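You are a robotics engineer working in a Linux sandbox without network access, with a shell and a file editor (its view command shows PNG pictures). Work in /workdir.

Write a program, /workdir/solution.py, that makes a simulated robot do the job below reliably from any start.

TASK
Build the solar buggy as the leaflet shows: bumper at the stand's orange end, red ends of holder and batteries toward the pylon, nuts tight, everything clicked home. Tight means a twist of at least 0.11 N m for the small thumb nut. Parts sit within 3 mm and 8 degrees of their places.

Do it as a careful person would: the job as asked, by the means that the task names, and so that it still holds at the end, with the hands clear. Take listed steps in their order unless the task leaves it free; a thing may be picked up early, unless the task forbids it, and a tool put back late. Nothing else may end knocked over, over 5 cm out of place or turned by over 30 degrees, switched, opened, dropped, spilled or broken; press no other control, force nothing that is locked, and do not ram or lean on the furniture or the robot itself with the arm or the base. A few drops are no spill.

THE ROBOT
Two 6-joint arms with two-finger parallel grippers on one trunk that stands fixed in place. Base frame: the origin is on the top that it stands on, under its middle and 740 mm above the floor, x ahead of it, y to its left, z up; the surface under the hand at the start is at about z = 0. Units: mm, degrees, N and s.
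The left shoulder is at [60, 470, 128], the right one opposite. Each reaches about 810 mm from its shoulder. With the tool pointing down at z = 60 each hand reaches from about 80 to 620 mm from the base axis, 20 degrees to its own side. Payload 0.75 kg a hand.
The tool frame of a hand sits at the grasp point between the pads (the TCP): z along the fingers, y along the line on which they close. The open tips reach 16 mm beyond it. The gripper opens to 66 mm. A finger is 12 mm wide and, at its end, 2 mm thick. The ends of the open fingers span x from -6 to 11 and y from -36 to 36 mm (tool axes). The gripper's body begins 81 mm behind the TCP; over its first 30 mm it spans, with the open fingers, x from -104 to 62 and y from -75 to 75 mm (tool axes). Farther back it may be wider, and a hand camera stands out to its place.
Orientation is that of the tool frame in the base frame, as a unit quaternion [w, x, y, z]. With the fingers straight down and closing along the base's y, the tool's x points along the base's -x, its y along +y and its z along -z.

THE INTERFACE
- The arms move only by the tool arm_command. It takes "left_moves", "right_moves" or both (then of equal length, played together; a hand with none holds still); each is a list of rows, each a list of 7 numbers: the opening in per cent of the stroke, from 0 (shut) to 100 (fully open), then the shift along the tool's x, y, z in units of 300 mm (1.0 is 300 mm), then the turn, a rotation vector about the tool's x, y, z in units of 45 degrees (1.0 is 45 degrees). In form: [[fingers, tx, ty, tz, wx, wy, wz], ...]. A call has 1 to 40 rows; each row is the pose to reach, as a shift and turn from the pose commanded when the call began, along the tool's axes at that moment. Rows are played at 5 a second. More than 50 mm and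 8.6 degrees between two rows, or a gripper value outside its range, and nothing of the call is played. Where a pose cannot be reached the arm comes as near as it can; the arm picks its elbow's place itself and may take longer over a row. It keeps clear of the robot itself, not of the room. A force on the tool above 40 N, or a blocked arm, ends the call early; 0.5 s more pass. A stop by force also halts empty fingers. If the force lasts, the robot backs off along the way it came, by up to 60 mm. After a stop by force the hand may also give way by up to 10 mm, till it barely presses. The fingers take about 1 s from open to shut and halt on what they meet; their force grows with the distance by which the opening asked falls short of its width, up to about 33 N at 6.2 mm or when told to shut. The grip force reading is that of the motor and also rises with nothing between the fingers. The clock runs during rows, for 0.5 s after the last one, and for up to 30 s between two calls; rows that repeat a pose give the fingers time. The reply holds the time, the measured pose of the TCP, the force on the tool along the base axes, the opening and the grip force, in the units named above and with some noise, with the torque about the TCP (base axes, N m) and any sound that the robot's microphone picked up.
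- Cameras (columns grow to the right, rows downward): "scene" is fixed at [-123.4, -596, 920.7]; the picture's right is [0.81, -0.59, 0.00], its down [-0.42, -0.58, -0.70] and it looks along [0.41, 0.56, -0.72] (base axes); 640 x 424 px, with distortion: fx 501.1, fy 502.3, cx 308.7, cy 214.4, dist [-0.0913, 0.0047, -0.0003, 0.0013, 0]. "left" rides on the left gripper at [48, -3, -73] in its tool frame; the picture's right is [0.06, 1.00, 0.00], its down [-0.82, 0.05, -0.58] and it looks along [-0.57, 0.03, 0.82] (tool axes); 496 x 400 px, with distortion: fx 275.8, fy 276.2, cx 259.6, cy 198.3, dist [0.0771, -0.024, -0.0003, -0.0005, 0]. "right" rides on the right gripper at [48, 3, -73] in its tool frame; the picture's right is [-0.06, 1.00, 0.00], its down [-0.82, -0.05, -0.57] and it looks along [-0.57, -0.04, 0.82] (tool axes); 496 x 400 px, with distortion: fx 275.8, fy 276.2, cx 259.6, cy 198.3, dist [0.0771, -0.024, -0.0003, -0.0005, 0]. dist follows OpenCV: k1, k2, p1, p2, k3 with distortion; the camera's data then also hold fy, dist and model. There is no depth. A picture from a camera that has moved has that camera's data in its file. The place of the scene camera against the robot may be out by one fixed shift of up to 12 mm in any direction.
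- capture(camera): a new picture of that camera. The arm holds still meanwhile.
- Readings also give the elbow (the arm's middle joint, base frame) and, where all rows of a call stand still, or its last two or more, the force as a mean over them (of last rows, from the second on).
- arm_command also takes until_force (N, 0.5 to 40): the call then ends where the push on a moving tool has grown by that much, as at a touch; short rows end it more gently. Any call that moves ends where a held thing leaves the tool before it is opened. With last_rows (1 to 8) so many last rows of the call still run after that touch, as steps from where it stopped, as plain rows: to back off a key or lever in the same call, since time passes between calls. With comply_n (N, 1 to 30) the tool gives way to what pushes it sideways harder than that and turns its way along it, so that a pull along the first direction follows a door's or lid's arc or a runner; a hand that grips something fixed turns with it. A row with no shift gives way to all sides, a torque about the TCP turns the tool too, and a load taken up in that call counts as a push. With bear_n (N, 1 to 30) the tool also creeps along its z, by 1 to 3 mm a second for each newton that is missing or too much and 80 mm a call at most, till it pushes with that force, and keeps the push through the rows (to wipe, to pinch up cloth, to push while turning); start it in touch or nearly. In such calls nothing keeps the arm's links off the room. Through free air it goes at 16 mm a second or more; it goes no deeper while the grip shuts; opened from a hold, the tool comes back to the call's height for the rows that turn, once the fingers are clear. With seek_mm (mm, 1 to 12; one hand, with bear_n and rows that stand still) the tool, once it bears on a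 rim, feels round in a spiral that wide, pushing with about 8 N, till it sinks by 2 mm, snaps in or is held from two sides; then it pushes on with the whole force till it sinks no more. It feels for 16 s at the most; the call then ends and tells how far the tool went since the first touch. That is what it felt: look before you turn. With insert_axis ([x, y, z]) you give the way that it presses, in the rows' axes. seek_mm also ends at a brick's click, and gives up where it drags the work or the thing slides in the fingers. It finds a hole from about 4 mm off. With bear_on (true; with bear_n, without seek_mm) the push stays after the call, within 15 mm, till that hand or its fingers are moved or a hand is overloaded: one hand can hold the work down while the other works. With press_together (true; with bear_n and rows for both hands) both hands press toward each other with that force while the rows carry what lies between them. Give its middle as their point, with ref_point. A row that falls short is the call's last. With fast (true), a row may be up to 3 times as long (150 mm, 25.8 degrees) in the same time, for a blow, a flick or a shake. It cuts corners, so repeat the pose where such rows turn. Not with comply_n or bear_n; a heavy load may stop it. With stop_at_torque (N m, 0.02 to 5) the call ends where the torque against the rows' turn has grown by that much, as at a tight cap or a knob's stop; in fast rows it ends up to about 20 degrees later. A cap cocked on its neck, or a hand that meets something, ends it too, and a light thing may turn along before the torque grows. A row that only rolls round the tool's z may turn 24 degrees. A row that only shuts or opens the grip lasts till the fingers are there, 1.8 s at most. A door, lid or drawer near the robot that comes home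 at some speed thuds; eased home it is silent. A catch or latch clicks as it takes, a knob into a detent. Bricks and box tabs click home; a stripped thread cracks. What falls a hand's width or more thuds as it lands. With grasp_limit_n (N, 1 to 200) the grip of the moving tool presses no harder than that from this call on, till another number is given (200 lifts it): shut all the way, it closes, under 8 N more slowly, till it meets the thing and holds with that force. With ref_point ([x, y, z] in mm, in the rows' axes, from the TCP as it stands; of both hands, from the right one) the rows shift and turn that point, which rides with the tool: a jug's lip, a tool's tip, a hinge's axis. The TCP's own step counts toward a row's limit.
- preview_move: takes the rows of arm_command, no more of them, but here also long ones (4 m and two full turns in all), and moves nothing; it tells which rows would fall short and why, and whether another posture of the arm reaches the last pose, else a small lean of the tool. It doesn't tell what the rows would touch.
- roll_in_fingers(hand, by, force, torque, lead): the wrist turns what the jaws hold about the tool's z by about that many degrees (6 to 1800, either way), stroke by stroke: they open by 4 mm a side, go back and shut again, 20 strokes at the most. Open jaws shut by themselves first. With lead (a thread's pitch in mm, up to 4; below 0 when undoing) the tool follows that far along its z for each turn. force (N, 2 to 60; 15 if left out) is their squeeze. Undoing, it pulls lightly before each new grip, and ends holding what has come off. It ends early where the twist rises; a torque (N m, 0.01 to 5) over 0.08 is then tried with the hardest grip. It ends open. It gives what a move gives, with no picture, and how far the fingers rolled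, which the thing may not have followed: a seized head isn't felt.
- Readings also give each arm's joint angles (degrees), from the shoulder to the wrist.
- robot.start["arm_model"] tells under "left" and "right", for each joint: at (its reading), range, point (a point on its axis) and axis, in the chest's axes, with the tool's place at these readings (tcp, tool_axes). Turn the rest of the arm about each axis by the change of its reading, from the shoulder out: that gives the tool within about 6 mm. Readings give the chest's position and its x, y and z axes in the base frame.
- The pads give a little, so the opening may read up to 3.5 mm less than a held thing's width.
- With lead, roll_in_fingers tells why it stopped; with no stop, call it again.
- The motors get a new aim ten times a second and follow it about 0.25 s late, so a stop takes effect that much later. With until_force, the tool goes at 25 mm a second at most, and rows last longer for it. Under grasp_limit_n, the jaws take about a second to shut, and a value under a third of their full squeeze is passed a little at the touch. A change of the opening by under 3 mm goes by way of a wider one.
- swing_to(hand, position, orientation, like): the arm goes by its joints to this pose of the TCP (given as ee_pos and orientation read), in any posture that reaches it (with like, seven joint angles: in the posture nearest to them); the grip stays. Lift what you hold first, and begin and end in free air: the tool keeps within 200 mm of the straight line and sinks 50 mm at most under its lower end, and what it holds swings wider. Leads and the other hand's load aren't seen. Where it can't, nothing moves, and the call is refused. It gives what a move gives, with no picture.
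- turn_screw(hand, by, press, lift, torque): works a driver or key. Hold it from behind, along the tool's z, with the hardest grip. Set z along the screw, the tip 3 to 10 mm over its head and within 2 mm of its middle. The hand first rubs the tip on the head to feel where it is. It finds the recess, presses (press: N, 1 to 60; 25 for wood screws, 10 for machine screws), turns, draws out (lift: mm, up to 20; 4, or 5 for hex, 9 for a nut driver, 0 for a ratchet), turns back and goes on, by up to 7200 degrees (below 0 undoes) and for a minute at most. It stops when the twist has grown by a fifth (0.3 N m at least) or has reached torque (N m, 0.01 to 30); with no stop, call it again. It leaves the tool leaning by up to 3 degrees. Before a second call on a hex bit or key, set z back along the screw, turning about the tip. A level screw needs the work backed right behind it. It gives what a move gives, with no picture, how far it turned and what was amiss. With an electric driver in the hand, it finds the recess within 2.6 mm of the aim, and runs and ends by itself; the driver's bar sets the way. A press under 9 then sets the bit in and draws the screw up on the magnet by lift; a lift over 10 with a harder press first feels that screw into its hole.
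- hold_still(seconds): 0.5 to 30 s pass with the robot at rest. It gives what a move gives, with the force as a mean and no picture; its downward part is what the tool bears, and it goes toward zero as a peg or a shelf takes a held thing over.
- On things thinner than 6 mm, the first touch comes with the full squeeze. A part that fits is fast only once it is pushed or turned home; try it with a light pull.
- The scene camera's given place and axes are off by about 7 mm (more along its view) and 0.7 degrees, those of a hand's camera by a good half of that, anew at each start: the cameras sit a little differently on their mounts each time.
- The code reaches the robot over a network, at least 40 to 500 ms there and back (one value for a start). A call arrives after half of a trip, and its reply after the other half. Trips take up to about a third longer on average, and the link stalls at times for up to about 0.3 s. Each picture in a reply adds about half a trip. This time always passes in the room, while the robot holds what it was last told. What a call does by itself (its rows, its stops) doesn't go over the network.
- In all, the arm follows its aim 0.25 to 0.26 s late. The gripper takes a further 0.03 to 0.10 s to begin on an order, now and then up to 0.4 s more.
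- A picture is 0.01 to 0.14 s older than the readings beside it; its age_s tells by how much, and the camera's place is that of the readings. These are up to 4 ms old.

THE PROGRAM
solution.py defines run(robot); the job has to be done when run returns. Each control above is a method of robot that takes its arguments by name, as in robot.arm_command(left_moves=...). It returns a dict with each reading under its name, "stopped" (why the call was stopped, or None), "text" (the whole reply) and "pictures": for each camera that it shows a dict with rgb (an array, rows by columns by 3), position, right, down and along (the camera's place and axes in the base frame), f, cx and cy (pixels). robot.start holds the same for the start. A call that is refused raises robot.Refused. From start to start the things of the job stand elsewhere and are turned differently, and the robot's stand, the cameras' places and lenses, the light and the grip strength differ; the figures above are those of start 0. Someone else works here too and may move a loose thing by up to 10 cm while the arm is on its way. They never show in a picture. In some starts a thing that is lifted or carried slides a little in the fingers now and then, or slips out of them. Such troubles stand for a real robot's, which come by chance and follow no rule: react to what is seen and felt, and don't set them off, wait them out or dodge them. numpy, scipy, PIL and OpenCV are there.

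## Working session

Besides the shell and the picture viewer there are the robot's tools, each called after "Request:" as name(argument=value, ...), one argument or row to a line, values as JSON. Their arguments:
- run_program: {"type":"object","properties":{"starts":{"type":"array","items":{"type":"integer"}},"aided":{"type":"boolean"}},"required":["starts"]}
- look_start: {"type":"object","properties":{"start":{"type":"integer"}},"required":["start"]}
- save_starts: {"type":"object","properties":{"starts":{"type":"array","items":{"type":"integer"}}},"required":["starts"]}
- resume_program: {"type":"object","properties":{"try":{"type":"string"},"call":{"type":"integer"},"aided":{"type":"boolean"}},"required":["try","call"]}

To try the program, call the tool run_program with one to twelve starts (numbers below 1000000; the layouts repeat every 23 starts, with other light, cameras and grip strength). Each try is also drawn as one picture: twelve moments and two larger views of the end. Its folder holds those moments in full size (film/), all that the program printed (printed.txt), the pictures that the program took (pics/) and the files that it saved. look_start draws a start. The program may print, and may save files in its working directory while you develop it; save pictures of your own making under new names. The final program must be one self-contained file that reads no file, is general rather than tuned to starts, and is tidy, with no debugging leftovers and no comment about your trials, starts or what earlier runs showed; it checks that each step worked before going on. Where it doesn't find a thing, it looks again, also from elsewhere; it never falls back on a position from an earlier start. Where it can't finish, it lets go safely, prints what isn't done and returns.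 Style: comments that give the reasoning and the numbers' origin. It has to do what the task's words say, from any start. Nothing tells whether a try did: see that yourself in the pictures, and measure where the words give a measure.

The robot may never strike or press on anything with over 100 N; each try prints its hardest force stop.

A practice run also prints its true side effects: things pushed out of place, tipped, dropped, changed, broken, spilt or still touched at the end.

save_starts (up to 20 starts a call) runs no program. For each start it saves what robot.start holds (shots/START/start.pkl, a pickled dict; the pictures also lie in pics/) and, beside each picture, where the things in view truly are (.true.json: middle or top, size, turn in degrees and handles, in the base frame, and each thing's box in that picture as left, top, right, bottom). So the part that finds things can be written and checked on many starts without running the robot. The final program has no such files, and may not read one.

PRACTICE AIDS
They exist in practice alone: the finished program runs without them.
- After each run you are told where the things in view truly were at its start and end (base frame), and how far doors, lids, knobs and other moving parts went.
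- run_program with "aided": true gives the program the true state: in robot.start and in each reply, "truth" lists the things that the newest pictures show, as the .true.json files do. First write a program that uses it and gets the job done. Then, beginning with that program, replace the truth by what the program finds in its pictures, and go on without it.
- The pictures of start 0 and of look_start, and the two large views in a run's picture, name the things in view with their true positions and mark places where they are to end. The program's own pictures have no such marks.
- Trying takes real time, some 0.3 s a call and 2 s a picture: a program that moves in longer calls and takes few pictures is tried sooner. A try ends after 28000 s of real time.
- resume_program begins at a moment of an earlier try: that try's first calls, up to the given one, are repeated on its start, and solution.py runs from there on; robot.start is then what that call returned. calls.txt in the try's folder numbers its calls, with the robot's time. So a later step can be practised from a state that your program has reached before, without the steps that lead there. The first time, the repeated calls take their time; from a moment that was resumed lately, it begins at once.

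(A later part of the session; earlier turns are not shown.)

```bash
cd /workdir; cat src/g_plan.py src/h_table.py
```

```text
# ------------------------------------------------------------------ the job
# The leaflet's steps in their order. Seats are poses in the chassis's frame.

class Step:
    """lead_in: how far out of its seat a part is clear of what it goes onto. It goes in along its own -z."""

    def __init__(self, kind, seat, lead_in, clicks=True):
        self.kind, self.seat, self.lead_in, self.clicks = kind, seat, lead_in, clicks


PANEL_SEAT = DECK + 36
CRADLE = DECK + 60.3
STEPS = [
    Step(CHASSIS, np.eye(4), 6, False),
    *(Step(AXLE, shift(x, 0, 10.8 - WHEEL), 12.5, False) for x in (FRONT_AXLE, REAR_AXLE)),
    *(Step(KEEPER, shift(x, 0, BLOCK_TOP), 5.5) for x in (FRONT_AXLE, REAR_AXLE)),
    Step(BUMPER, shift(BUMPER_PEGS, 0, DECK), 9.3),
    Step(SWITCH, shift(SWITCH_POCKET, 0, DECK), 5.4),
    Step(HOLDER, shift(BAY, 0, DECK), 7.8),
    *(Step(BATTERY, shift(BAY, y, DECK + 2.2), 15.5) for y in (15.2, -15.2)),
    *(Step(SPACER, shift(BAY + x, 0, DECK), POST_TOP - DECK, False) for x in (POST, -POST)),
    Step(PANEL, shift(BAY, 0, PANEL_SEAT), POST_TOP - PANEL_SEAT, False),
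    *(Step(NUT, shift(BAY + x, 0, PANEL_SEAT + 3.5), POST_TOP - PANEL_SEAT - 3.5, False) for x in (POST, -POST)),
    Step(PYLON, shift(PYLON_POCKET, 0, DECK), 7.8),
    Step(MOTOR, shift(PYLON_POCKET, 0, CRADLE), 6.7),
    Step(CLIP, shift(PYLON_POCKET, 0, CRADLE), 15),
    Step(PROPELLER, shift(PYLON_POCKET - 17.5, 0, CRADLE + 7.5) @ spin("y", -90), 6.5),
]


class Pinch:
    """Two faces to hold a part by: their middle, the heading of the line between them, and their distance."""

    def __init__(self, middle, yaw, width, cost=0.0, frame=np.eye(4), reaches=(9, 6, 4, 2), leans=range(-180, 180, 10)):
        self.frame = frame @ pose(middle) @ spin("z", yaw - 90)
        self.width, self.cost, self.reaches, self.leans = width, cost, reaches, leans


def all_round(middle, width, cost=0.0, **options):
    return [Pinch(middle, yaw, width, cost, **options) for yaw in range(0, 180, 15)]


PINCHES = {
    CHASSIS: [Pinch((BAY + x, 0, 5), 90, 58, abs(x) / 20, reaches=(4, 3, 2)) for x in (0, -20, 20)]
    + [Pinch((BAY, y, 7.5), 90, 2.6, 6, reaches=(3.5,)) for y in (27.7, -27.7)],
    AXLE: [Pinch((0, 0, WHEEL), 0, 12, 0, AXLE.rolled(a), reaches=(5, 4, 3)) for a in range(0, 180, 15)],
    KEEPER: [Pinch((0, 0, 5), 0, 24, reaches=(4, 3, 2)), Pinch((0, 0, 5), 90, 56, 3, reaches=(4, 3, 2))],
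    BUMPER: [Pinch((x, 0, 9), 90, 56, abs(x) / 4) for x in (0, 2, -2)] + [Pinch((0, 0, 8), 0, 14)],
    SWITCH: [Pinch((0, 0, 10), 90, 22), Pinch((0, 0, 10), 0, 12)],
    HOLDER: [Pinch((x, 0, 5.5), 90, 15, reaches=(3, 2)) for x in (17.5, -17.5)]
    + [Pinch((x, 0, 4.5), 90, 50, 3, reaches=(3, 2)) for x in (18, -18)]
    + [Pinch((0, y, 9), 0, 59, 3, reaches=(6, 4)) for y in (15, -15)],
    BATTERY: [Pinch((0, 0, 7), 90, 14, 0, BATTERY.rolled(a), reaches=(5, 4, 3)) for a in range(0, 180, 15)]
    + [Pinch((0, 0, 7), 0, 50, 3, reaches=(5, 4))],
    SPACER: all_round((0, 0, 27), 14),
    PANEL: [Pinch((x, 0, 1.7), 90, 56, abs(x) / 10, reaches=(5, 3, 1)) for x in (0, -15, 15)],
    NUT: all_round((0, 0, 8), 20.6, reaches=(4, 3)),
    PYLON: [Pinch((0, 0, 62), 90, 28, reaches=(9, 6)), Pinch((0, 0, 62), 0, 31.6, reaches=(9, 6))],
    MOTOR: [Pinch((0, 0, 7.5), 90, 19.8, reaches=(5, 4, 3))],
    CLIP: [Pinch((0, 0, 13), 90, 27), Pinch((0, 0, 14), 0, 11.8, 2)],
    PROPELLER: [Pinch((0, 0, 10), yaw, 21, reaches=(1.6,), leans=(0, 10, -10)) for yaw in (28, 118)],
}


# ------------------------------------------------------------------ planning

PAD_X = 3.6  # the middle of a fingertip along the tool's x
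HOVER = 55.0  # from this far back the camera sees a part whole and the fingers are clear of it
ROBOT = Thing(Kind("robot", rod("z", (0, 0), (0, 45), 62, "grey") + rod("z", (0, 0), (45, 800), 30, "grey") + mirrored(
    rod("z", (60, 470), (0, 30), 125, "black") + rod("z", (60, 470), (30, 200), 70, "black"), "y"), "black", 360), np.eye(4))


def surface_points(x, y, z, step):
    grid = np.stack(np.meshgrid(*(np.linspace(a, b, 2 + int((b - a) / step)) for a, b in (x, y, z)), indexing="ij"), -1)
    inner = np.zeros(grid.shape[:3], bool)
    inner[1:-1, 1:-1, 1:-1] = True
    return grid[~inner]


@functools.lru_cache(None)
def hand_points(opening):
    """Points on the hand as rows of x, y, z and the extra room that each is given."""
    rows, table = [], np.array(FINGER[::-1], float)
    for z in [16, 13, 10, 7, 4, 0, -4, -8, -12, -16, -20, -26, -32, -39, -46, -54, -62, -70, -78]:
        x0, x1, thick = (np.interp(z, table[:, 0], table[:, k]) for k in (1, 2, 3))
        ring = surface_points((x0, x1), (opening / 2, opening / 2 + thick), (z, z), 3.5 if z > -21 else 7)
        rows += [np.c_[np.unique(ring, axis=0) * [1, side, 1], np.full(len(ring) // 2, np.interp(z, (-60, 0), (3, 0)))]
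                 for side in (-1, 1)]
    camera, body, housing, wrist = (((28, 68), (-25, 25), (-90, -62)), ((-104, 62), (-75, 75), (-111, -81)),
                                    ((-125, 55), (-50, 50), (-165, -111)), ((-50, 50), (-50, 50), (-250, -165)))
    for block, step in ((camera, 8), (body, 16), (housing, 25), (wrist, 35)):
        points = surface_points(*block, step)
        rows.append(np.c_[points, np.full(len(points), step / 3)])
    return np.concatenate(rows)


class Room:
    """Tells how near points come to the things and the clutter on the table."""

    def __init__(self, things, layers):
        self.things, self.layers, self._openings = things, layers, {}

    @staticmethod
    def layered(heights):
        """For each 6 mm of height: how far it is to the nearest clutter that rises above it."""
        return np.array([(np.minimum(cv2.distanceTransform(np.uint8(heights <= z), cv2.DIST_L2, 5), 99) - 0.5) * GRID
                         for z in range(0, 102, 6)])

    def distances(self, points, enough):
        """Each point's distance from the nearest obstacle, up to enough."""
        cells = ((points - [GRID_X[0, 0] - GRID / 2, GRID_Y[0, 0] - GRID / 2, 0]) / [GRID, GRID, 6]).astype(int)
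        i, j, k = np.clip(cells, 0, np.array(self.layers.shape)[[1, 2, 0]] - 1).T
        least = np.minimum(self.layers[k, i, j], enough)
        low, high, farthest = points.min(0), points.max(0), np.max(enough)
        for thing in self.things:
            centre = thing.centre()
            if np.linalg.norm(centre - np.clip(centre, low, high)) < thing.solid.radius + farthest:
                local = apply(inverse(thing.pose), points)
                near = np.maximum(local - thing.solid.high, thing.solid.low - local).max(1) < least
                if near.any():
                    least[near] = np.minimum(least[near], thing.solid.distance(local[near]))
        return least

    def hand_clearance(self, tool, opening, enough):
        hand = hand_points(round(opening))
        points, extra = apply(tool, hand[:, :3]), hand[:, 3]
        if (points[:, 2] - extra).min() < 0.9:
            return -9.0
        return (self.distances(points, extra + enough) - extra).min()

    def widest_opening(self, tool, width):
        """The opening that leaves the fingers most room between the part and its neighbours, and that room."""
        key = width, (np.r_[tool[:3, 3] * 3, tool[:3, 1:3].ravel() * 100].round() + 0).tobytes()
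        if key not in self._openings:
            best = (-9.0, width)
            for play in sorted({min(play, (STROKE - width) / 2) for play in (1.9, 2.8, 4, 6)}):
                clear = min(self.hand_clearance(tool, width + 2 * play, 4), play - 0.5)
                if clear < max(best[0], -1):
                    break
                best = clear, width + 2 * play
            self._openings[key] = best[::-1]
        return self._openings[key]


class Grasp:
    """A pose of the tool in the part's frame."""

    def __init__(self, kind, pinch, t, cost):
        self.kind, self.pinch, self.width, self.pose, self.cost = kind, pinch, pinch.width, t, cost

    def fits(self):
        """Whether the hand is clear of the part itself."""
        hand, solid = hand_points(round(self.width + 3)), self.kind.solid
        points = apply(self.pose, hand[:, :3])
        near = np.maximum(points - solid.high, solid.low - points).max(1) < 10
        return not near.any() or (solid.distance(points[near]) - hand[near, 3]).min() > 0.3


@functools.lru_cache(None)
def grasps(kind):
    """All ways to put the fingers on the part's pinches."""
    # A nut has to sit on the axis that the hand rolls about.
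    x = 0 if kind is NUT else -PAD_X
    return [Grasp(kind, pinch, pinch.frame @ spin("y", lean) @ DOWN @ spin("z", flip) @ shift(x, 0, reach - 16),
                  pinch.cost + 0.4 * (pinch.reaches[0] - reach))
            for pinch in PINCHES[kind] for lean in pinch.leans for flip in (0, 180) for reach in pinch.reaches]


UP = np.array([0, 0, 1.0])


def awkwardness(arm, tools, widths, out=UP, most_lean=56):
    """A cost for each tool pose from the joints' limits and its lean against out; inf where it's out of the question."""
    cost = np.full(tools.shape[:-2], np.inf)
    lean = np.degrees(np.arccos(np.clip(-tools[..., :3, 2] @ out, -1, 1)))
    tips = (tools[..., 2, 3] + 16 * tools[..., 2, 2] + PAD_X * tools[..., 2, 0] - 5 * np.abs(tools[..., 2, 0])
            - (widths / 2 + 4) * np.abs(tools[..., 2, 1]))
    chosen = (lean < most_lean) & (tips > 0.9)
    margin = np.minimum(*(arm.margin(arm.roughly(tools[chosen] @ shift(z=-back))) for back in (0, HOVER)))
    cost[chosen] = np.where(margin > 0, (lean[chosen] / 15) ** 2 + 12 / (np.abs(margin) + 4), np.inf)
    return cost


class Stance:
    """An arm with its hand round a part at t: the opening to use, and a cost."""

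    def __init__(self, arm, grasp, t, opening, cost):
        self.arm, self.grasp, self.part, self.opening, self.cost = arm, grasp, t, opening, cost


def stance(arm, grasp, t, room, way_out=45 * UP):
    """Checks a grasp on a part at t, which comes or goes by the shift way_out. None where it won't do."""
    tool = t @ grasp.pose
    cost = awkwardness(arm, tool[None], grasp.width, unit(way_out))[0]
    if np.isinf(cost) or arm.margin(arm.roughly(pose(way_out) @ tool)) < 0 or not grasp.fits:
        return None
    opening, clear = room.widest_opening(tool, grasp.width)
    if clear < 0.5 or any(room.hand_clearance(other, opening, 1) < 0.5 for other in (tool @ shift(z=-HOVER), pose(way_out) @ tool)):
        return None
    return Stance(arm, grasp, t, opening, cost + 6 / (clear + 0.5) - 1.3)


class Planner:
    """Chooses arm and grasp for a step, with a stop on the table where no one grasp serves both ends."""

    def __init__(self, arms, step, frame, room):
        self.arms, self.step, self.kind, self.room = arms, step, step.kind, room
        if self.kind is PROPELLER:  # it may sit on its shaft at any angle
            rolls = [spin("z", a) for a in range(0, 90, 15)]
        else:
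            rolls = [self.kind.rolled(a) for a in range(0, 360, 15)] if self.kind.axis else [np.eye(4)]
        self.seats = np.array([frame @ step.seat @ twin @ roll for twin in self.kind.twins for roll in rolls])
        self.out = (frame @ step.seat)[:3, 2]
        self.grasps = grasps(self.kind)
        self.poses, self.widths, self.costs = (np.array([getattr(grasp, name) for grasp in self.grasps])
                                               for name in ("pose", "width", "cost"))
        self.seat_costs = self.bounds(self.seats[:, None], self.out, 3 if self.kind is NUT else 56)
        self._ends = {}

    def bounds(self, t, *lean_limits):
        """The least that each arm's grasps can cost on a part at t."""
        return np.array([awkwardness(arm, t @ self.poses, self.widths, *lean_limits) for arm in self.arms])

    def end(self, a, k):
        """The best stance for seating the part with arm a and grasp k."""
        if (a, k) not in self._ends:
            best = None
            for seat in np.argsort(self.seat_costs[a, :, k], kind="stable")[:8]:
                if self.seat_costs[a, seat, k] < (best.cost - 0.2 if best else np.inf):
                    option = stance(self.arms[a], self.grasps[k], self.seats[seat], self.room, self.out * (self.step.lead_in + 25))
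                    best = option if option and (not best or option.cost < best.cost) else best
            self._ends[a, k] = best
        return self._ends[a, k]

    def cheapest(self, bounds, check, count=1, tries=300):
        """Checks arms and grasps in the order of their bounds; gives the best (cost, ...) that check returns."""
        found = []
        for index in np.argsort(bounds, axis=None, kind="stable"):
            a, k = np.unravel_index(index, bounds.shape)
            if not tries or bounds[a, k] >= (found[count - 1][0] - 0.3 if len(found) >= count else np.inf):
                break
            if self.grasps[k].fits:
                tries, result = tries - 1, check(a, k)
                found = sorted(found + [result], key=lambda entry: entry[0]) if result else found
        return found[:count]

    def direct(self, t):
        """(cost, stance at the start, stance at the seat) for a part at t, or None."""
        def check(a, k):
            end = self.end(a, k)
            start = end and stance(self.arms[a], self.grasps[k], t, self.room)
            return start and (self.costs[k] + start.cost + 2 * end.cost, start, end)
        return next(iter(self.cheapest(self.costs + self.bounds(t) + 2 * self.seat_costs.min(1), check)), None)

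    def free_spots(self):
        """Places on the table with room for the part, and a cost that is lower where there is more."""
        spots = np.array([(x, y, 0) for x in range(110, 500, 20) for y in range(-360, 361, 20)], float)
        room = np.min([self.room.distances(spots + [0, 0, z], 200.0) for z in (3, 14, 35)], 0)
        spare = room - np.linalg.norm((self.kind.solid.high - self.kind.solid.low)[:2]) / 2 * (0.4 if self.kind is CHASSIS else 1)
        return spots[spare > 10], 60 / np.minimum(spare[spare > 10], 50)

    def stopover(self, t, rest, held=None):
        """(cost, stance at the start, stance on the table) that leaves the part lying in rest, well placed to go on.

        held: the stance of a hand that already has the part."""
        level = np.array([on_table(0, 0, yaw) @ rest.pose for yaw in range(0, 360, 30)])

        def leans(lying):
            """What each grasp's lean costs on a part that lies so."""
            usable = np.isfinite(np.min([self.bounds(on_table(330, y, yaw) @ lying).min(0) for y in (250, -250) for yaw in (0, 90)], 0))
            return np.where(usable, (np.degrees(np.arccos(np.clip(-(lying @ self.poses)[:, 2, 2], -1, 1))) / 15) ** 2, np.inf)
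        lying = leans(rest.pose)

        def first(a, k):
            start = stance(self.arms[a], self.grasps[k], t, self.room)
            return start and (self.costs[k] + start.cost + lying[k], start, lying[k])

        def last(a, k):
            end = self.end(a, k)
            return end and (self.costs[k] + 2 * end.cost + lying[k], end, lying[k])
        legs = [[(0, held, 0)] if held else self.cheapest(self.costs + self.bounds(t) + lying, first, 10)]
        if rest is self.kind.rests[0]:
            legs.append(self.cheapest(self.costs + 2 * self.seat_costs.min(1) + lying, last, 10))
        spots, crowding = self.free_spots()
        if not all(legs) or not len(spots):
            return None
        places = np.array([pose(spot) for spot in spots])[:, None] @ level
        costs = [np.array([cost - lean + awkwardness(leg.arm, places @ leg.grasp.pose, leg.grasp.width) for cost, leg, lean in options])
                 for options in legs]
        bounds = sum(cost.min(0) for cost in costs) + crowding[:, None]
        outline = apply(pose(self.kind.solid.middle), surface_points(*np.outer(self.kind.solid.high - self.kind.solid.low, [-0.5, 0.5]), 12))
        for index in np.argsort(bounds, axis=None, kind="stable")[:150]:
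            i, j = np.unravel_index(index, bounds.shape)
            if np.isfinite(bounds[i, j]) and self.room.distances(apply(places[i, j], outline), 8.0).min() > 7:
                chosen = [options[cost[:, i, j].argmin()][1] for options, cost in zip(legs, costs)]
                there = [stance(leg.arm, leg.grasp, places[i, j], self.room) for leg in chosen]
                if all(there):
                    return bounds[i, j], chosen[0], there[0]
        return None


# ----------------------------------------------------------------- the table

# Hand poses for a look at the whole table: x, y to the arm's own side, z, heading and tilt.
SURVEY = ((260, 400, 240, 0, 5), (130, 210, 250, 0, 5), (270, 200, 250, 0, 5), (400, 230, 250, 0, 5),
          (490, 330, 240, 0, -8), (420, 380, 240, 70, 0), (420, 300, 230, -80, 5), (380, 150, 210, -90, 5),
          (230, 170, 230, -90, 5), (300, 90, 190, -150, 0), (200, 330, 220, -100, 10))
PARK = (250, 400, 240, 0, 0)
LIKELY = 0.3  # the likeness from which a candidate is taken to be the part


class Lost(Exception):
    """The job can't go on."""


def hand_pose(arm, x, y, z, yaw, tilt):
    return on_table(x, arm.side * y, arm.side * yaw, z) @ spin("y", tilt) @ DOWN


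class Table:
    """Knows where everything is, and takes the hands about between the things."""

    def __init__(self, robot):
        self.robot = robot
        self.arms = [Arm(robot, name) for name in ("left", "right")]
        self.stand = self.buggy = None
        self.leaflets, self.loose, self.layers = [], [], Room.layered(0 * GRID_X)
        self.busy = None

    def things(self, *without):
        return [thing for thing in [self.stand, self.buggy] + self.leaflets + self.loose if thing and thing not in without]

    def room(self, *without):
        return Room(self.things(*without) + [ROBOT], self.layers)

    def picture(self, arm):
        return self.robot.capture(camera=arm.name)["pictures"][arm.name]

    def look(self, arm, gap=0.0):
        return Shot(arm, arm.q, max(arm.gap, gap), self.picture(arm))

    def survey(self):
        """Looks at the whole table, calibrates cameras and arms on what it sees, and charts the parts."""
        shots = []
        for arm in self.arms:
            arm.take(self.robot.hold_still(seconds=0.5))
            arm.glide(arm.solve(hand_pose(arm, *PARK)))
        for arm in self.arms:
            taken = []
            for view in SURVEY:
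                arm.glide(arm.solve(hand_pose(arm, *view)))
                taken.append((arm.q, self.picture(arm)))
            arm.glide(arm.solve(hand_pose(arm, *PARK)))
            arm.gains, arm.mount, _ = calibrate_camera([picture for _, picture in taken], arm.mount, arm.gap)
            shots += [Shot(arm, q, arm.gap, picture) for q, picture in taken]
        self.chart(shots)

    def chart(self, shots):
        self.stand, chassis = (find_landmark(shots, kind) for kind in (STAND, CHASSIS))
        if not self.stand or not chassis:
            raise Lost("the stand or the chassis is nowhere to be seen")
        self.loose = [chassis]
        adjust(self.arms, shots, 6)
        resight(shots, self.things(), self.things(), 3)
        adjust(self.arms, shots)
        self.leaflets = find_leaflets(shots)
        for kind in PARTS[1:]:
            for _ in range(kind.count):
                for likeness, thing in find(shots, kind, self.things(), kind.rests[:1])[:1]:
                    if likeness > LIKELY:
                        self.loose.append(thing)
                        resight(shots, [thing], self.things(), 4)
                        adjust(self.arms, shots, 3)
        resight(shots, [self.stand] + self.loose, self.things(), 2)
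        adjust(self.arms, shots)
        self.leaflets = find_leaflets(shots)
        self.heights = clutter(shots, self.things())
        self.layers = Room.layered(self.heights)

    def use(self, arm):
        """One arm works at a time; the other waits at its own side."""
        if self.busy not in (None, arm):
            self.travel(self.busy, hand_pose(self.busy, *PARK))
        self.busy = arm

    def travel(self, arm, target, load=np.zeros((0, 3))):
        """Takes the hand, with a load given as points in the tool frame, to the target by a clear way."""
        goal, room, hand = arm.solve(target), self.room(), hand_points(round(arm.opening))[::3]
        if arm.margin(goal) < -3:
            raise Trouble("a pose is beyond the %s arm's reach" % arm.name)
        points, extra = np.vstack([hand[:, :3], load]), np.r_[hand[:, 3], np.zeros(len(load))]

        def clearance(q):
            there = apply(arm.tool(q), points)
            return (np.minimum(room.distances(there, extra + 25), there[:, 2]) - extra).min()
        ends = [(arm.tool(q)[:3, 3], clearance(q) - 1) for q in (arm.q, goal)]

        def shortfall(way):
            """By how much the way comes closer to anything than 20 mm, or than its ends do nearby."""
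            worst = 0.0
            for a, b in zip([arm.q] + way, way):
                for share in np.linspace(0, 1, 2 + int(np.abs(b - a) @ [450, 450, 400, 200, 250, 100] / 25)):
                    q = a + (b - a) * share
                    wanted = min(20, *(clear + 0.25 * np.linalg.norm(arm.tool(q)[:3, 3] - end) for end, clear in ends))
                    worst = max(worst, wanted - clearance(q))
            return worst
        raised, high = np.array([0, -6, 0, 0, 0, 0]) * DEG, arm.solve(hand_pose(arm, 270, 230, 250, 0, 0))
        best = None
        for via, (up, down) in itertools.product((0, 1), ((0, 0), (1, 1), (2, 2), (4, 1), (1, 4), (4, 4))):
            middle = [np.r_[high[:5], (arm.q[5] + goal[5]) / 2]] * via
            way = [arm.q + up * raised] * (up > 0) + middle + [goal + down * raised] * (down > 0) + [goal]
            best = min(best or (np.inf, way), (shortfall(way), way), key=lambda pair: pair[0])
            if best[0] <= 0:
                break
        note("travel", len(best[1]), best[0])  # dev
        if best[0] > 12:
            raise Trouble("there is no clear way for the %s arm" % arm.name)
        for q in best[1]:
            arm.glide(q, rest=2 if q is goal else 0)

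    def look_around(self, point, distance=210.0, count=4):
        """Pictures of a place from well different sides."""
        room, options = self.room(), {arm: [] for arm in self.arms}
        for arm, yaw, tilt in itertools.product(self.arms, range(0, 360, 30), (-10, 10, 30)):
            axes = (spin("z", yaw) @ DOWN @ spin("y", -tilt))[:3, :3]
            ray = axes @ (-0.31, 0, 0.95)  # through the upper half of the picture, which the fingers leave free
            tool = pose(point - distance * ray - axes @ arm.mount[:3, 3], axes)
            if arm.margin(arm.roughly(tool)) > 4 and room.hand_clearance(tool, STROKE, 20) > 15:
                options[arm].append((tool, ray))
        arm = max(self.arms, key=lambda a: len(options[a]))
        chosen = sorted(options[arm], key=lambda option: option[1][2])[:1]
        while len(chosen) < min(count, len(options[arm])):
            chosen.append(max(options[arm], key=lambda option: min(angle_between(option[1], ray) for _, ray in chosen)))
        return self.tour(arm, sorted((tool for tool, _ in chosen), key=lambda tool: arm.roughly(tool)[5]))

    def tour(self, arm, tools):
        self.use(arm)
        arm.opening, shots = STROKE, []
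        for tool in tools:
            self.travel(arm, tool)
            shots.append(self.look(arm))
        return shots

    def search(self, kind, near):
        """Finds a part that isn't where it was: first round the place near, then on the whole table."""
        shots = []
        for everywhere in (False, True)[near is None:]:
            if everywhere:
                for arm in self.arms:
                    shots += self.tour(arm, [hand_pose(arm, *view) for view in SURVEY])
            else:
                shots += self.look_around(np.r_[near[:2], 10])
            candidates = find(shots, kind, self.things(), kind.rests)
            note("search", kind.name, [(round(l, 2), t.centre().round().tolist(), kind.rests.index(t.rest)) for l, t in candidates[:3]])  # dev
            if candidates and candidates[0][0] > (LIKELY if everywhere else 0.45):
                self.loose.append(candidates[0][1])
                return
        raise Lost("the %s is nowhere to be seen" % kind.name)
```

```bash
cd /workdir; cat src/i_build.py exp/dev.py exp/steps.py
```

```text
# ------------------------------------------------------------------ building

STOPOVER_COST = 8.0
BARE_STAND = Kind("stand", moved(STAND.pieces, shift(z=-STAND_TOP)), "wood orange", 360, raised=STAND_TOP)
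PADS = shift(PAD_X, 0, 12)  # where the fingers touch a part


class Load:
    """A part in the fingers: its pose in the tool frame, and that pose's covariance."""

    def __init__(self, arm, grasp, t, rest):
        self.arm, self.grasp, self.kind, self.pose, self.rest = arm, grasp, grasp.kind, t, rest
        self.outline = surface_points(*zip(self.kind.solid.low, self.kind.solid.high), 15)
        self.covariance = self.spread([0.8, 0.5, 0.8], [0.7, 1.5, 0.7])

    def points(self):
        return apply(self.pose, self.outline)

    def spread(self, mm, degrees):
        """Covariance from standard deviations at the pads, along the tool's axes."""
        pinched = carry_twist(inverse(PADS) @ self.pose)
        return pinched @ spread(mm, degrees) @ pinched.T

    def is_held(self):
        return self.grasp.width - 5 < self.arm.gap < self.grasp.width + 3

    def measure(self, shot, others):
        """Sees how the part sits in the fingers: as it did, or slid and swung between the pads."""
        if not self.is_held():
            raise Trouble("the %s has left the fingers" % self.kind.name)
        to_camera, scene = inverse(self.arm.mount), shot.scene(others)
        covariance = self.covariance + self.spread(0.15, 0.2)
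        found = fit(shot.view, self.kind.solid, to_camera @ self.pose, covariance, 3, scene)
        loose, steady = self.spread([3, 0.5, 3], [1.5, 8, 1.5]), found.quality
        for swing in (0, -14, 14):
            guess = to_camera @ PADS @ spin("y", swing) @ inverse(PADS) @ self.pose
            slid = fit(shot.view, self.kind.solid, guess, loose, 14, scene)
            if slid.quality > max(steady + 0.07, found.quality):
                found, covariance = slid, loose
        seen = self.arm.mount @ found.pose
        change = twist_between(PADS, seen @ inverse(self.pose) @ PADS)  # dev
        note("in hand", steady, found.quality, found.runs, change[:3], change[3:] / DEG, shot=shot, held=seen)  # dev
        self.pose, self.covariance = seen, np.linalg.inv(np.linalg.inv(covariance) + found.information / 2)


class Builder(Table):
    def __init__(self, robot):
        super().__init__(robot)
        self.built, self.load, self.last_seen = [], None, None

    def frame(self):
        return self.buggy.pose if self.buggy else self.stand.pose @ shift(z=STAND_TOP)

    def planner(self, step, *without):
        return Planner(self.arms, step, self.frame(), self.room(*without))

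    def plan(self, step):
        """The cheapest way on: (thing, stance at the start, stance at the end, the rest there or None for the seat)."""
        options, upright = [], step.kind.rests[0]
        for thing in self.loose:
            if thing.kind is step.kind:
                planner = self.planner(step, thing)
                direct = planner.direct(thing.pose)
                options += [(*direct, thing, None)] if direct else []
                if not direct or direct[0] > 2 * STOPOVER_COST:
                    stop = planner.stopover(thing.pose, upright)
                    options += [(stop[0] + STOPOVER_COST, *stop[1:], thing, upright)] if stop else []
        if not options:
            raise Lost("no way to bring the %s to its place" % step.kind.name)
        cost, start, end, thing, rest = min(options, key=lambda option: option[0])
        note("plan", step.kind.name, start.arm.name, rest is None, cost, thing.pose[:2, 3], start.opening, end.opening, np.degrees(np.arccos(-np.array([(s.part @ s.grasp.pose)[2, 2] for s in (start, end)]))), start.grasp.pose[:3, 3])  # dev
        return thing, start, end, rest

    def confirm(self, arm, thing):
        """Looks at a part that is about to be picked; gives its pose as this arm sees it."""
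        shot = self.look(arm)
        found = shot.sight(thing, self.things(), 2, 3)
        seen = shot.camera() @ found.pose
        note("hover", found.quality, found.likeness, found.runs, (seen - thing.pose)[:3, 3], shot=shot, thing=thing.pose)  # dev
        if found.likeness < 0.42:
            raise Trouble("the %s isn't where it was" % thing.kind.name)
        thing.pose = laid_down(thing, seen).pose
        return pose(seen[:3, 3], thing.pose[:3, :3])

    def pick(self, thing, start):
        arm, grasp = start.arm, start.grasp
        self.use(arm)
        arm.opening = start.opening
        self.travel(arm, start.part @ grasp.pose @ shift(z=-HOVER))
        self.loose.remove(thing)
        self.last_seen = thing.centre()
        arm.line(self.confirm(arm, thing) @ grasp.pose @ shift(z=-22), 10)
        part = self.confirm(arm, thing)
        target = part @ grasp.pose
        arm.settle(target @ shift(z=-16), target[:3, 2], within=0.6)
        arm.line(target, 4)
        if thing.kind is PROPELLER:  # only 2 mm of the hub's wall rise above the blades, so the tips rest on these
            arm.line(target @ shift(z=2), 2, touching=True)
        note("at grasp", twist_between(target, arm.tool())[:3])  # dev
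        arm.grip(0)
        held = inverse(arm.tool()) @ part
        note("shut", arm.gap, grasp.width, twist_between(target, arm.tool())[:3])  # dev
        self.load = Load(arm, grasp, shift(y=-apply(held, grasp.pinch.frame[:3, 3])[1]) @ held, thing.rest)
        if not self.load.is_held():
            raise Trouble("the fingers missed the %s" % thing.kind.name)
        arm.line(shift(z=45) @ arm.tool(), 12)
        self.load.measure(self.look(arm, grasp.width), self.things())

    def put_down(self, end, rest):
        load, arm = self.load, self.load.arm
        self.travel(arm, shift(z=35) @ end.part @ inverse(load.pose), load.points())
        load.measure(self.look(arm, load.grasp.width), self.things())
        target = end.part @ inverse(load.pose)
        arm.line(shift(z=5) @ target, 10)
        arm.line(shift(z=-1) @ target, 2, touching=True)
        note("put down", twist_between(target, arm.tool())[:3])  # dev
        self.loose.append(laid_down(Thing(load.kind, np.eye(4), rest), arm.tool() @ load.pose))
        self.let_go(end.opening)

    def let_go(self, opening):
        arm, self.load = self.load.arm, None
        was = arm.tool()
        arm.grip(opening)
        note("opened", twist_between(was, arm.tool())[:3], arm.gap)  # dev
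        arm.line(was @ shift(z=-HOVER), 10)

    def aim(self, seat):
        """Takes a picture of both the part and what it goes onto; gives the tool's pose for a seated part."""
        load = self.load
        shot = self.look(load.arm, load.grasp.width)
        load.measure(shot, self.things())
        base = self.buggy or Thing(BARE_STAND, self.frame())
        held = Thing(load.kind, shot.tool() @ load.pose)
        found = shot.sight(base, [held] + self.things(None if self.buggy else self.stand), 1.5, 0.7)
        frame = shot.camera() @ found.pose
        change = twist_between(base.pose, frame)  # dev
        note("base", found.quality, found.runs, change[:3], change[3:] / DEG, frame=frame)  # dev
        return frame @ seat @ inverse(load.pose)

    def line_up(self, step, seat, out):
        """Brings the part to just before its seat's mouth; gives the tool's pose for a seated part."""
        arm = self.load.arm
        if step.kind is CHASSIS:  # it hides the stand, so the look is taken from beside it
            above = arm.tool()
            arm.line(pose(-50 * np.sign(self.frame()[0, 1]) * self.frame()[:3, 1]) @ above)
            target = self.aim(seat)
            arm.line(above)
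            arm.settle(pose((step.lead_in + 3) * out) @ target, -out)
            return target
        target = self.aim(seat)
        for _ in range(3):
            arm.settle(pose((step.lead_in + 3.5) * out) @ target, -out)
            target = self.aim(seat)
            off = arm.tool()[:3, 3] - target[:3, 3]
            note("off", off, twist_between(target, arm.tool())[3:] / DEG)  # dev
            if np.linalg.norm(np.cross(off, out)) < 0.6 and np.linalg.norm(twist_between(target, arm.tool())[3:]) < 2 * DEG:
                break
        return target

    def push_home(self, step, target, out):
        """Pushes the part in; tells whether it went home."""
        arm = self.load.arm
        arm.sounds = ""

        def short():
            return (arm.tool()[:3, 3] - target[:3, 3]) @ out

        def report(what):  # dev
            note(what, arm.tool()[:3, 3] - target[:3, 3], arm.force, arm.gap, arm.sounds)  # dev
        depth = max(step.lead_in - 6, -1.0)
        arm.line(pose(depth * out) @ target, 2, touching=True)
        report("in")  # dev
        if short() > step.lead_in - 2.5 and "snap" not in arm.sounds:
            reply = arm.bear(12, -out, seek=3)
            note("seek", reply["stopped"], reply["text"].splitlines()[-2:])  # dev
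            report("sought")  # dev
            if short() > step.lead_in - 2.5 and "snap" not in arm.sounds:
                return False
        if short() > 0.5 and "snap" not in arm.sounds:
            arm.line(pose(-(short() + 1) * out) @ arm.tool(), 3, touching=True)
            report("down")  # dev
        for force in (12, 22):
            if "snap" not in arm.sounds and (step.clicks or short() > 1.5):
                arm.bear(force, -out, 12)
                report("pressed")  # dev
        return "snap" in arm.sounds or short() < 1.5

    def screw_down(self, step, target, out):
        arm = self.load.arm
        arm.line(pose((step.lead_in - 2) * out) @ target, 2, touching=True)
        note("on post", arm.tool()[:3, 3] - target[:3, 3], arm.force)  # dev
        arm.bear(4, -out, 8)
        note("borne", arm.tool()[:3, 3] - target[:3, 3], arm.force)  # dev
        for _ in range(6):
            reply = self.robot.roll_in_fingers(hand=arm.name, by=720, force=15, torque=0.14, lead=1.5)
            arm.take(reply)
            arm.assume_at_rest()
            note("rolled", arm.tool()[:3, 3] - target[:3, 3], arm.force, arm.gap, reply["text"].splitlines()[-3:], shot=self.look(arm))  # dev
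            if reply["stopped"]:
                break
        arm.opening = arm.gap
        return True

    def seat(self, step, end):
        load, arm = self.load, self.load.arm
        seat, out = inverse(self.frame()) @ end.part, (self.frame() @ step.seat)[:3, 2]
        ready = pose((step.lead_in + 25) * out) @ end.part
        self.travel(arm, ready @ inverse(load.pose), load.points())
        for _ in range(3):
            target = self.line_up(step, seat, out)
            if (self.screw_down if step.kind is NUT else self.push_home)(step, target, out):
                break
            arm.relax()
            arm.line(ready @ inverse(load.pose), 5)
        else:
            raise Trouble("the %s won't go into its place" % step.kind.name)
        arm.relax()
        note("relaxed", arm.tool()[:3, 3] - target[:3, 3], arm.force)  # dev
        self.add(step, seat)
        self.let_go(end.opening)
        shot = self.look(arm)
        found = shot.sight(self.buggy, self.things(), 1.5, 0.7)
        frame = shot.camera() @ found.pose
        own = fit(shot.view, step.kind.solid, found.pose @ seat, spread(1.5, 2), 5, [])  # dev
        change = twist_between(found.pose @ seat, own.pose)  # dev
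        note("seated", found.quality, own.quality, change[:3], change[3:] / DEG, shot=shot, frame=frame)  # dev
        self.buggy.pose = laid_down(self.buggy, frame).pose

    def add(self, step, seat):
        self.built.append((step, seat))
        pieces = [piece for done, t in self.built for piece in moved(done.kind.pieces, t)]
        self.buggy = Thing(Kind("buggy", pieces, "teal", 360, raised=STAND_TOP), self.frame())

    def recover(self, step):
        """After a trouble: backs off, and lays a part that is still held on the table."""
        arm, load = self.busy, self.load
        if load:
            self.last_seen = apply(arm.tool() @ load.pose, load.kind.solid.middle)
        if load and not load.is_held():
            self.load, load = None, None
        arm.line(shift(z=40) @ arm.tool(), 10)
        if load:
            held = Stance(arm, Grasp(load.kind, load.grasp.pinch, inverse(load.pose), 0), None, None, 0)
            self.put_down(self.planner(step).stopover(None, load.rest, held)[2], load.rest)

    def perform(self, step):
        """Does one step of the leaflet, with fresh attempts where something goes wrong."""
        for _ in range(8):
            try:
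                to_do = sum(other.kind is step.kind for other in STEPS[len(self.built):])
                while sum(thing.kind is step.kind for thing in self.loose) < to_do:
                    self.search(step.kind, self.last_seen)
                thing, start, end, rest = self.plan(step)
                self.pick(thing, start)
                if not rest:
                    return self.seat(step, end)
                self.put_down(end, rest)
            except Trouble as trouble:
                print("%s; trying again" % trouble)
                note("TROUBLE", trouble, self.busy.tool()[:3, 3])  # dev
                self.recover(step)
        raise Lost("the %s couldn't be fitted" % step.kind.name)

import pickle,time,zlib,base64,traceback
np.set_printoptions(precision=2,suppress=True,linewidth=250)
class Spy:
    def __init__(s,robot,n=0):
        s.robot,s.n,s.start,s.Refused,s.t,s.recs=robot,n,robot.start,robot.Refused,0,[];s.log=open('log.txt','w');s.raw=open('raw.txt','w');s.t0=time.time()
    def __getattr__(s,name):
        def call(**k):
            r=getattr(s.robot,name)(**k);s.n+=1;s.t=r.get('time_s',s.t)
            if name!='capture':
                o={a:b for a,b in k.items() if not a.endswith('_moves')}
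                s.raw.write(f"#{s.n} {name} {o} {[(a,len(b),np.round(b[-1],3).tolist()) for a,b in k.items() if a.endswith('_moves')]}\n{r.get('text')}\n");s.raw.flush()
                odd={a:b for a,b in r.items() if not a.startswith(('left','right','chest','time_s','text','pictures','truth')) and b}
                if r.get('stopped') or r.get('heard'): note('   !',r.get('heard') or '',(r.get('stopped') or '')[:150])
            return r
        return call
SPY=None
def fmt(v):
    return f'{v:.2f}' if isinstance(v,(float,np.floating)) else str(np.round(v,2)+0) if isinstance(v,np.ndarray) else str(v)
def note(*a,**k):
    if SPY is None: return
    SPY.log.write(f'{SPY.n} '+' '.join(map(fmt,a))+'\n');SPY.log.flush()
    if k:
        if 'shot' in k: s=k.pop('shot');k.update(arm=s.arm.name,q=s.q,gap=s.gap)
        SPY.recs.append(dict(k,n=SPY.n,what=a[0],built=len(B.built),kind=STEPS[min(len(B.built),len(STEPS)-1)].kind.name))
ALLK={k.name:k for k in PARTS+[STAND]}
def dump(b):
    th=lambda t:(t.kind.name,t.pose,t.kind.rests.index(t.rest))
    return dict(n=SPY.n,arms=[{k:v for k,v in a.__dict__.items() if k!='robot'} for a in b.arms],stand=th(b.stand),loose=[th(t) for t in b.loose],frame=b.frame(),
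        leaflets=[(2*l.solid.high[1],l.pose) for l in b.leaflets],heights=b.heights.astype(np.uint8),built=[(STEPS.index(s),t) for s,t in b.built],busy=b.arms.index(b.busy) if b.busy else None)
def restore_builder(robot,d):
    b=Builder.__new__(Builder);b.robot=robot;b.arms=[]
    for v in d['arms']:
        a=Arm.__new__(Arm);a.__dict__.update(v);a.robot=robot;a.sounds='';b.arms.append(a)
    th=lambda n,p,r:Thing(ALLK[n],p,ALLK[n].rests[r])
    b.stand=th(*d['stand']);b.loose=[th(*x) for x in d['loose']];b.leaflets=[Thing(leaflet(w),p) for w,p in d['leaflets']]
    b.heights=d['heights'].astype(np.float32);b.layers=Room.layered(b.heights);b.built=[];b.buggy=None;b.busy=None if d['busy'] is None else b.arms[d['busy']]
    b.load=b.last_seen=None
    for i in d['built']: b.add(*((STEPS[i],STEPS[i].seat) if isinstance(i,int) else (STEPS[i[0]],i[1])))
    if b.buggy: b.buggy.pose=d['frame']
    return b
def save(name):
    pickle.dump(dump(B),open(f'state_{name}.pkl','wb'));pickle.dump(SPY.recs,open('recs.pkl','wb'))
def begin(robot):
    global SPY,B
    if STATE:
        d=pickle.loads(zlib.decompress(base64.b64decode(STATE)));SPY=Spy(robot,d['n']);B=restore_builder(SPY,d)
    else:
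        SPY=Spy(robot);B=Builder(SPY);B.survey();save(0)
        note('chart',[(t.kind.name,*t.pose[:2,3].round().astype(int).tolist()) for t in B.loose])
    return B
def run(robot):
    try:
        b=begin(robot)
        for step in STEPS[len(b.built):LAST]:
            note('=====',len(b.built),step.kind.name,'t',round(SPY.t),'real',round(time.time()-SPY.t0))
            b.perform(step);save(len(b.built))
    except Exception:
        note(traceback.format_exc()[-900:]);pickle.dump(SPY.recs,open('recs.pkl','wb'))
```

```bash
cd /workdir/tmp; cat x3.py; echo ------; cat x6.py; echo ------; cat data.py; echo -----; cat fake.py; echo -----; cat dry.py; echo ----; cat core.py
```

```text
from w1 import *
def chart(k,log=print):
    arms,shots=setup(k);t0=time.time()
    known=[find_landmark(shots,kind) for kind in (STAND,CHASSIS)]
    adjust(arms,shots,6);resight(shots,known,known,3);adjust(arms,shots)
    L=find_leaflets(shots);txt=''
    for kind in PARTS[1:]:
        c=find(shots,kind,known+L,kind.rests[:1])
        txt+=f' {kind.name[:3]} '+','.join(f'{100*l:.0f}' for l,t in c[:kind.count])+'|'+','.join(f'{100*l:.0f}' for l,t in c[kind.count:][:1])
        new=[t for l,t in c[:kind.count] if l>.3];known+=new
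        resight(shots,new,known+L,4);adjust(arms,shots,3)
    resight(shots,known,known+L,2);adjust(arms,shots)
    L=find_leaflets(shots);H=clutter(shots,known+L)
    bad=''
    for t in truth(k):
        kind,T=truepose(t);c=[x for x in known if x.kind is kind]
        e=min(([np.linalg.norm((x.pose-T)[:2,3]),np.linalg.norm(twist_between(T,kind.nearest_twin(x.pose,T))[3:])/DEG] for x in c),default=[99,99])
        if e[0]>12 or e[1]>6: bad+=f' {kind.name}:{e[0]:.0f}/{e[1]:.0f}'
    log(k,round(time.time()-t0),txt,'L',[(round(l.pose[0,3]),round(l.pose[1,3]),round(heading(l.pose)),round(2*l.solid.high[1])) for l in L],'BAD'+bad if bad else '')
    return arms,shots,known,L,H
def job(k):
    arms,shots,known,L,H=chart(k)
    return [a.errors for a in arms],[s.twist for s in shots],[(t.kind.name,t.pose) for t in known],[(2*l.solid.high[1],l.pose) for l in L],H
if __name__=='__main__':
    ks=list(map(int,sys.argv[1:])) or range(20)
    old=pickle.load(open('chart.pkl','rb')) if os.path.exists('chart.pkl') else {}
    old.update(zip(ks,multiprocessing.Pool(2).map(job,ks,1)));pickle.dump(old,open('chart.pkl','wb'))
------
from w1 import *
CH=pickle.load(open('chart.pkl','rb'))
def world(k):
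    rb=Rb(k);arms=[Arm(rb,n) for n in ('left','right')];E,TW,TH,L,H=CH[k]
    for a,e in zip(arms,E):a.errors=e
    return arms,[Thing(KINDS[n],p) for n,p in TH],[Thing(leaflet(w),p) for w,p in L],Room.layered(H)
def job(k):
    arms,things,L,H=world(k);stand=things[0];loose=things[1:];frame=stand.pose@shift(z=STAND_TOP);built=[];txt='';t0=time.time()
    for step in STEPS[:-1]:
        best=None
        for th in [t for t in loose if t.kind is step.kind]:
            room=Room([stand,ROBOT]+L+built+[t for t in loose if t is not th],H)
            P=Planner(arms,step,frame,room);p=P.direct(th.pose)
            if not p or p[0]>22:
                o=P.stopover(th.pose,th.kind.rests[0])
                if o and (not p or o[0]+8<p[0]):
                    p2=P.direct(o[2].part);p=(o[0]+8,o[1],p2[1].arm.name[0]+f'{p2[0]:.0f}' if p2 else 'NO')
            if not best or (p and (not best[0] or p[0]<best[0][0])): best=p,th
        if not best: txt+=f' {step.kind.name[:3]}:MISSING';continue
        p,th=best;loose.remove(th)
        built.append(Thing(step.kind,frame@step.seat))
        txt+=f' {step.kind.name[:3]}:'+(f'{p[1].arm.name[0]}{p[0]:.0f}'+('>'+p[2] if isinstance(p[2],str) else '') if p else f'NO({th.pose[0,3]:.0f},{th.pose[1,3]:.0f})')
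    print(k,round(time.time()-t0),stand.pose[:2,3].round(),txt,flush=True)
if __name__=='__main__':
    multiprocessing.Pool(2).map(job,list(map(int,sys.argv[1:])) or range(20),1)
------
from core import *
def nominal(h):
    s=1 if h=='left' else -1
    return pose([47.7,-2.85*s,-73.2],Rotation.from_matrix(np.array([[0.06*s,0.9982,0],[-0.8169,0.049*s,-0.5746],[-0.5736,0.0347*s,0.8184]]).T).as_matrix())
class Rb:
    def __init__(s,k): s.start=pickle.load(open(f'/workdir/shots/{k}/start.pkl','rb'))
def loadpic(f):
    p=json.load(open(f[:-4]+'.json'));p['rgb']=cv2.imread(f)[:,:,::-1].copy()
    for k in ('position','right','down','along'):p[k]=np.array(p[k])
    return p
def survey(k):
    rb=Rb(k)
    if k>=10: return rb,pickle.load(open(f'/workdir/runs/013_start{k}/log.pkl','rb'))[1]
    arms={n:Arm(rb,n) for n in ('left','right')};log=[]
    for f in sorted(glob.glob(f'/workdir/runs/012_start{k}/pics/*.png'))[3:]:
        h='left' if 'left' in f else 'right';p=loadpic(f)
        log.append((h,arms[h].solve(campose(p)@inverse(nominal(h))),p))
    return rb,log
def truth(k):
    out=[]
    for f in glob.glob(f'/workdir/shots/{k}/**/*.true.json',recursive=True):
        j=json.load(open(f))
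        for t in (j if isinstance(j,list) else j.get('things',j)):
            if not any(o['name']==t['name'] and o['centre']==t['centre'] for o in out): out.append(t)
    return out
if __name__=='__main__':
    print(truth(0)[:3]);print([len(truth(k)) for k in range(20)])
    ims=[]
    for k in range(0,20):
        rb,log=survey(k)
        best=[]
        for h,q,p in log:
            r=p['rgb'].astype(float);m=((r[...,2]>r[...,1]*1.5)&(r[...,0]>r[...,1]*1.25)&(r[...,2]>50)).astype(np.uint8)
            n,l,s,c=cv2.connectedComponentsWithStats(m)
            if n>1:
                i=1+s[1:,4].argmax();x,y,w,hh,a=s[i]
                if x>5 and y>5 and x+w<490 and y+hh<395: best.append((a,p['rgb'][max(0,y-8):y+hh+8,max(0,x-8):x+w+8]))
        best.sort(key=lambda b:-b[0]);im=best[0][1][::-1,::-1,::-1];s=300/max(im.shape);ims.append(cv2.resize(im,None,fx=s,fy=s,interpolation=cv2.INTER_CUBIC))
    mont(ims[:18],'m.png',6)
NAMES={'buggy chassis':'chassis','wheel axle':'axle','panel spacer':'spacer','roof panel':'panel','buggy motor':'motor','axle keeper':'keeper','bumper':'bumper','twin cell holder':'holder','solar battery':'battery','switch block':'switch','small thumb nut':'nut','motor pylon':'pylon','saddle clip':'clip'}
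KINDS={k.name:k for k in PARTS+[STAND]}
def truepose(t):
    k=KINDS[NAMES[t['name']]];yaw=t['yaw']+{'motor':90}.get(k.name,0)
    T=on_table(*t["centre"][:2],yaw)@k.rests[0].pose
    return k,(T@shift(3.8) if k.name=='motor' else T)
-----
from core import *
class Fake:
    """kinematic stand-in: checks rows and reach, renders nothing"""
    class Refused(Exception): pass
    def __init__(s,k):
        s.start=pickle.load(open(f'{os.path.dirname(os.path.abspath(__file__))}/../shots/{k}/start.pkl','rb')) if isinstance(k,int) else k
        s.arms={n:Arm(s,n) for n in ('left','right')};s.t=0;s.calls=0;s.gap={'left':66.,'right':66.}
    def reply(s):
        r={'stopped':None,'time_s':s.t,'text':''}
        for n,a in s.arms.items():
            q=a.q-a.lead(a.q,0)*0.3;t=a.chain(q)[0];qq=Rotation.from_matrix(t[:3,:3]).as_quat()
            r.update({n+'_ee_pos':t[:3,3],n+'_orientation':[qq[3],*qq[:3]],n+'_joint angles':np.insert(np.degrees(q),2,0),n+'_finger_gap':s.gap[n],n+'_force':[0,0,0],n+'_mean force':[0,0,0],n+'_grip_force':0,n+'_ft_torque':[0,0,0]})
        return r
    def hold_still(s,seconds): s.t+=seconds;return s.reply()
    def capture(s,camera): return {'pictures':{camera:s.start['pictures'][camera]}}
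    def arm_command(s,left_moves=None,right_moves=None,**o):
        s.calls+=1
        for n,rows in (('left',left_moves),('right',right_moves)):
            if rows is None: continue
            assert 1<=len(rows)<=40
            a=s.arms[n];T=a.chain(a.q)[0];last=np.eye(4)
            for r in rows:
                d=pose(np.array(r[1:4])*300,turn(np.array(r[4:])*45*DEG));tw=twist_between(last,d);last=d
                assert np.linalg.norm(tw[:3])<=50 and np.linalg.norm(tw[3:])<=8.6*DEG and 0<=r[0]<=100,tw
                a.q=a._invert(T@d,a.q);assert a.q is not None
                assert (a.q>a.limits[:,0]).all() and (a.q<a.limits[:,1]).all(),np.degrees(a.q)
            s.t+=.2*len(rows)+.7;s.gap[n]=r[0]*.66
        return s.reply()
if __name__=='__main__':
    os.chdir('/tmp');exec(open('/workdir/solution.py').read());f=Fake(int(sys.argv[1]) if len(sys.argv)>1 else 0);run(f);print('dry run ok',f.calls,round(f.t))
-----
# dry run of the dev solution on the kinematic stand-in, with fits that always agree
import sys,os,pickle
k=int(sys.argv[1]) if len(sys.argv)>1 else 0
from x6 import *
import fake
f=fake.Fake(k);os.chdir('/tmp');G={};exec(open('/workdir/solution.py').read(),G)
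def survey(self):
    E,TW,TH,L,H=CH[k];T=[G['Thing'](G['ALLK'][n],p) for n,p in TH];self.stand=T[0];self.loose=T[1:];self.leaflets=[G['Thing'](G['leaflet'](w),p) for w,p in L];self.heights=H;self.layers=G['Room'].layered(H)
    for a in self.arms:a.glide(a.solve(G['hand_pose'](a,*G['PARK'])))
G['Table'].survey=survey;G['STATE']=None
G['fit']=lambda view,solid,guess,*a,**k:G['Fit'](guess,np.eye(6),.8,100)
G['Shot'].colour_match=lambda *a:1.
og=G['Arm'].grip;opick=G['Builder'].pick;W=[0]
def pick(self,thing,start): W[0]=start.grasp.width;return opick(self,thing,start)
G['Builder'].pick=pick
oc=f.arm_command
def ac(**k):
    r=oc(**k)
    for n in ('left','right'):
        if r[n+'_finger_gap']<.1:r[n+'_finger_gap']=W[0]-1
    return r
f.arm_command=ac
G['run'](f);print(os.popen('grep -c . /tmp/log.txt; grep -A12 Traceback /tmp/log.txt; tail -n 12 /tmp/log.txt').read(),f.calls,round(f.t))
----
# loads the source parts into one namespace for offline work
import glob,os,pickle,sys,json,time
_here=os.path.dirname(os.path.abspath(__file__))
for _f in sorted(glob.glob(_here+'/../src/[a-y]_*.py')):
    exec(compile(open(_f).read(),_f,'exec'))
STATE=None
exec(open(_here+'/../exp/dev.py').read())
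np.set_printoptions(precision=2,suppress=True,linewidth=200)
from mont import mont
def rgbof(view):
    return np.clip(view.features@np.linalg.inv(TO_FEATURES).T,0,255).astype(np.uint8)
def draw(view,items,S=3,pad=15,roi=None,size=None,text=None):
    """items: list of Outline or (solid,t,others)"""
    ol=[o if isinstance(o,Outline) else Outline.of(view,o[0],o[1],o[2] if len(o)>2 else (),2.0) for o in items]
    im=rgbof(view)[:,:,::-1]
    if roi is None:
        px=np.concatenate([o.pixels.reshape(-1,2) for o in ol[:1]]+[np.zeros((0,2))])
        if not len(px): px=np.array([[0,0],[495,399]])
        lo=np.maximum(px.min(0)-pad,0).astype(int);hi=np.minimum(px.max(0)+pad,[496,400]).astype(int)
    else: lo,hi=np.array(roi[:2]),np.array(roi[2:])
    if size: S=size/max(hi-lo)
    im=cv2.resize(np.ascontiguousarray(im[lo[1]:hi[1],lo[0]:hi[0]]),None,fx=S,fy=S,interpolation=cv2.INTER_CUBIC)
    for k,o in enumerate(ol):
        for p in o.pixels.reshape(-1,2):
            q=((p-lo+0.5)*S-0.5).round().astype(int)
            cv2.rectangle(im,(q[0],q[1]),(q[0]+int(S>2.5),q[1]+int(S>2.5)),[(255,0,255),(0,255,255),(0,255,0),(255,255,0)][k%4],-1)
    if text: cv2.putText(im,text,(3,12),0,0.42,(0,0,255),1)
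    return im
def campose(p): 
    return pose(p['position'],Rotation.from_matrix(np.array([p['right'],p['down'],p['along']],float).T).as_matrix())
def runrecs(run):
    """records of a run with rebuilt shots"""
    from data import loadpic
    d=glob.glob(f'/workdir/runs/{run}*')[0]
    st=pickle.load(open(sorted(glob.glob(d+'/state_*.pkl'))[0],'rb'));b=restore_builder(None,st);arms={a.name:a for a in b.arms}
    out=[];shots={}
    caps=[int(l.split()[0]) for l in open(d+'/calls.txt') if 'capture' in l];pics=[f for f in sorted(glob.glob(d+'/pics/*.png'),key=lambda f:int(os.path.basename(f).split('_')[0])) if '/000_' not in f]
    caps=caps[len(caps)-len(pics):]
    for r in pickle.load(open(d+'/recs.pkl','rb')):
        if 'arm' in r:
            f=pics[caps.index(r['n']):][:1] if r['n'] in caps else []
            if f and r['n'] not in shots: shots[r['n']]=Shot(arms[r['arm']],r['q'],r['gap'],loadpic(f[0]))
        r['shot']=shots.get(r['n']);out.append(r)
    return b,out
def assembly(n): return Solid([p for s in STEPS[:n] for p in moved(s.kind.pieces,s.seat)])
```

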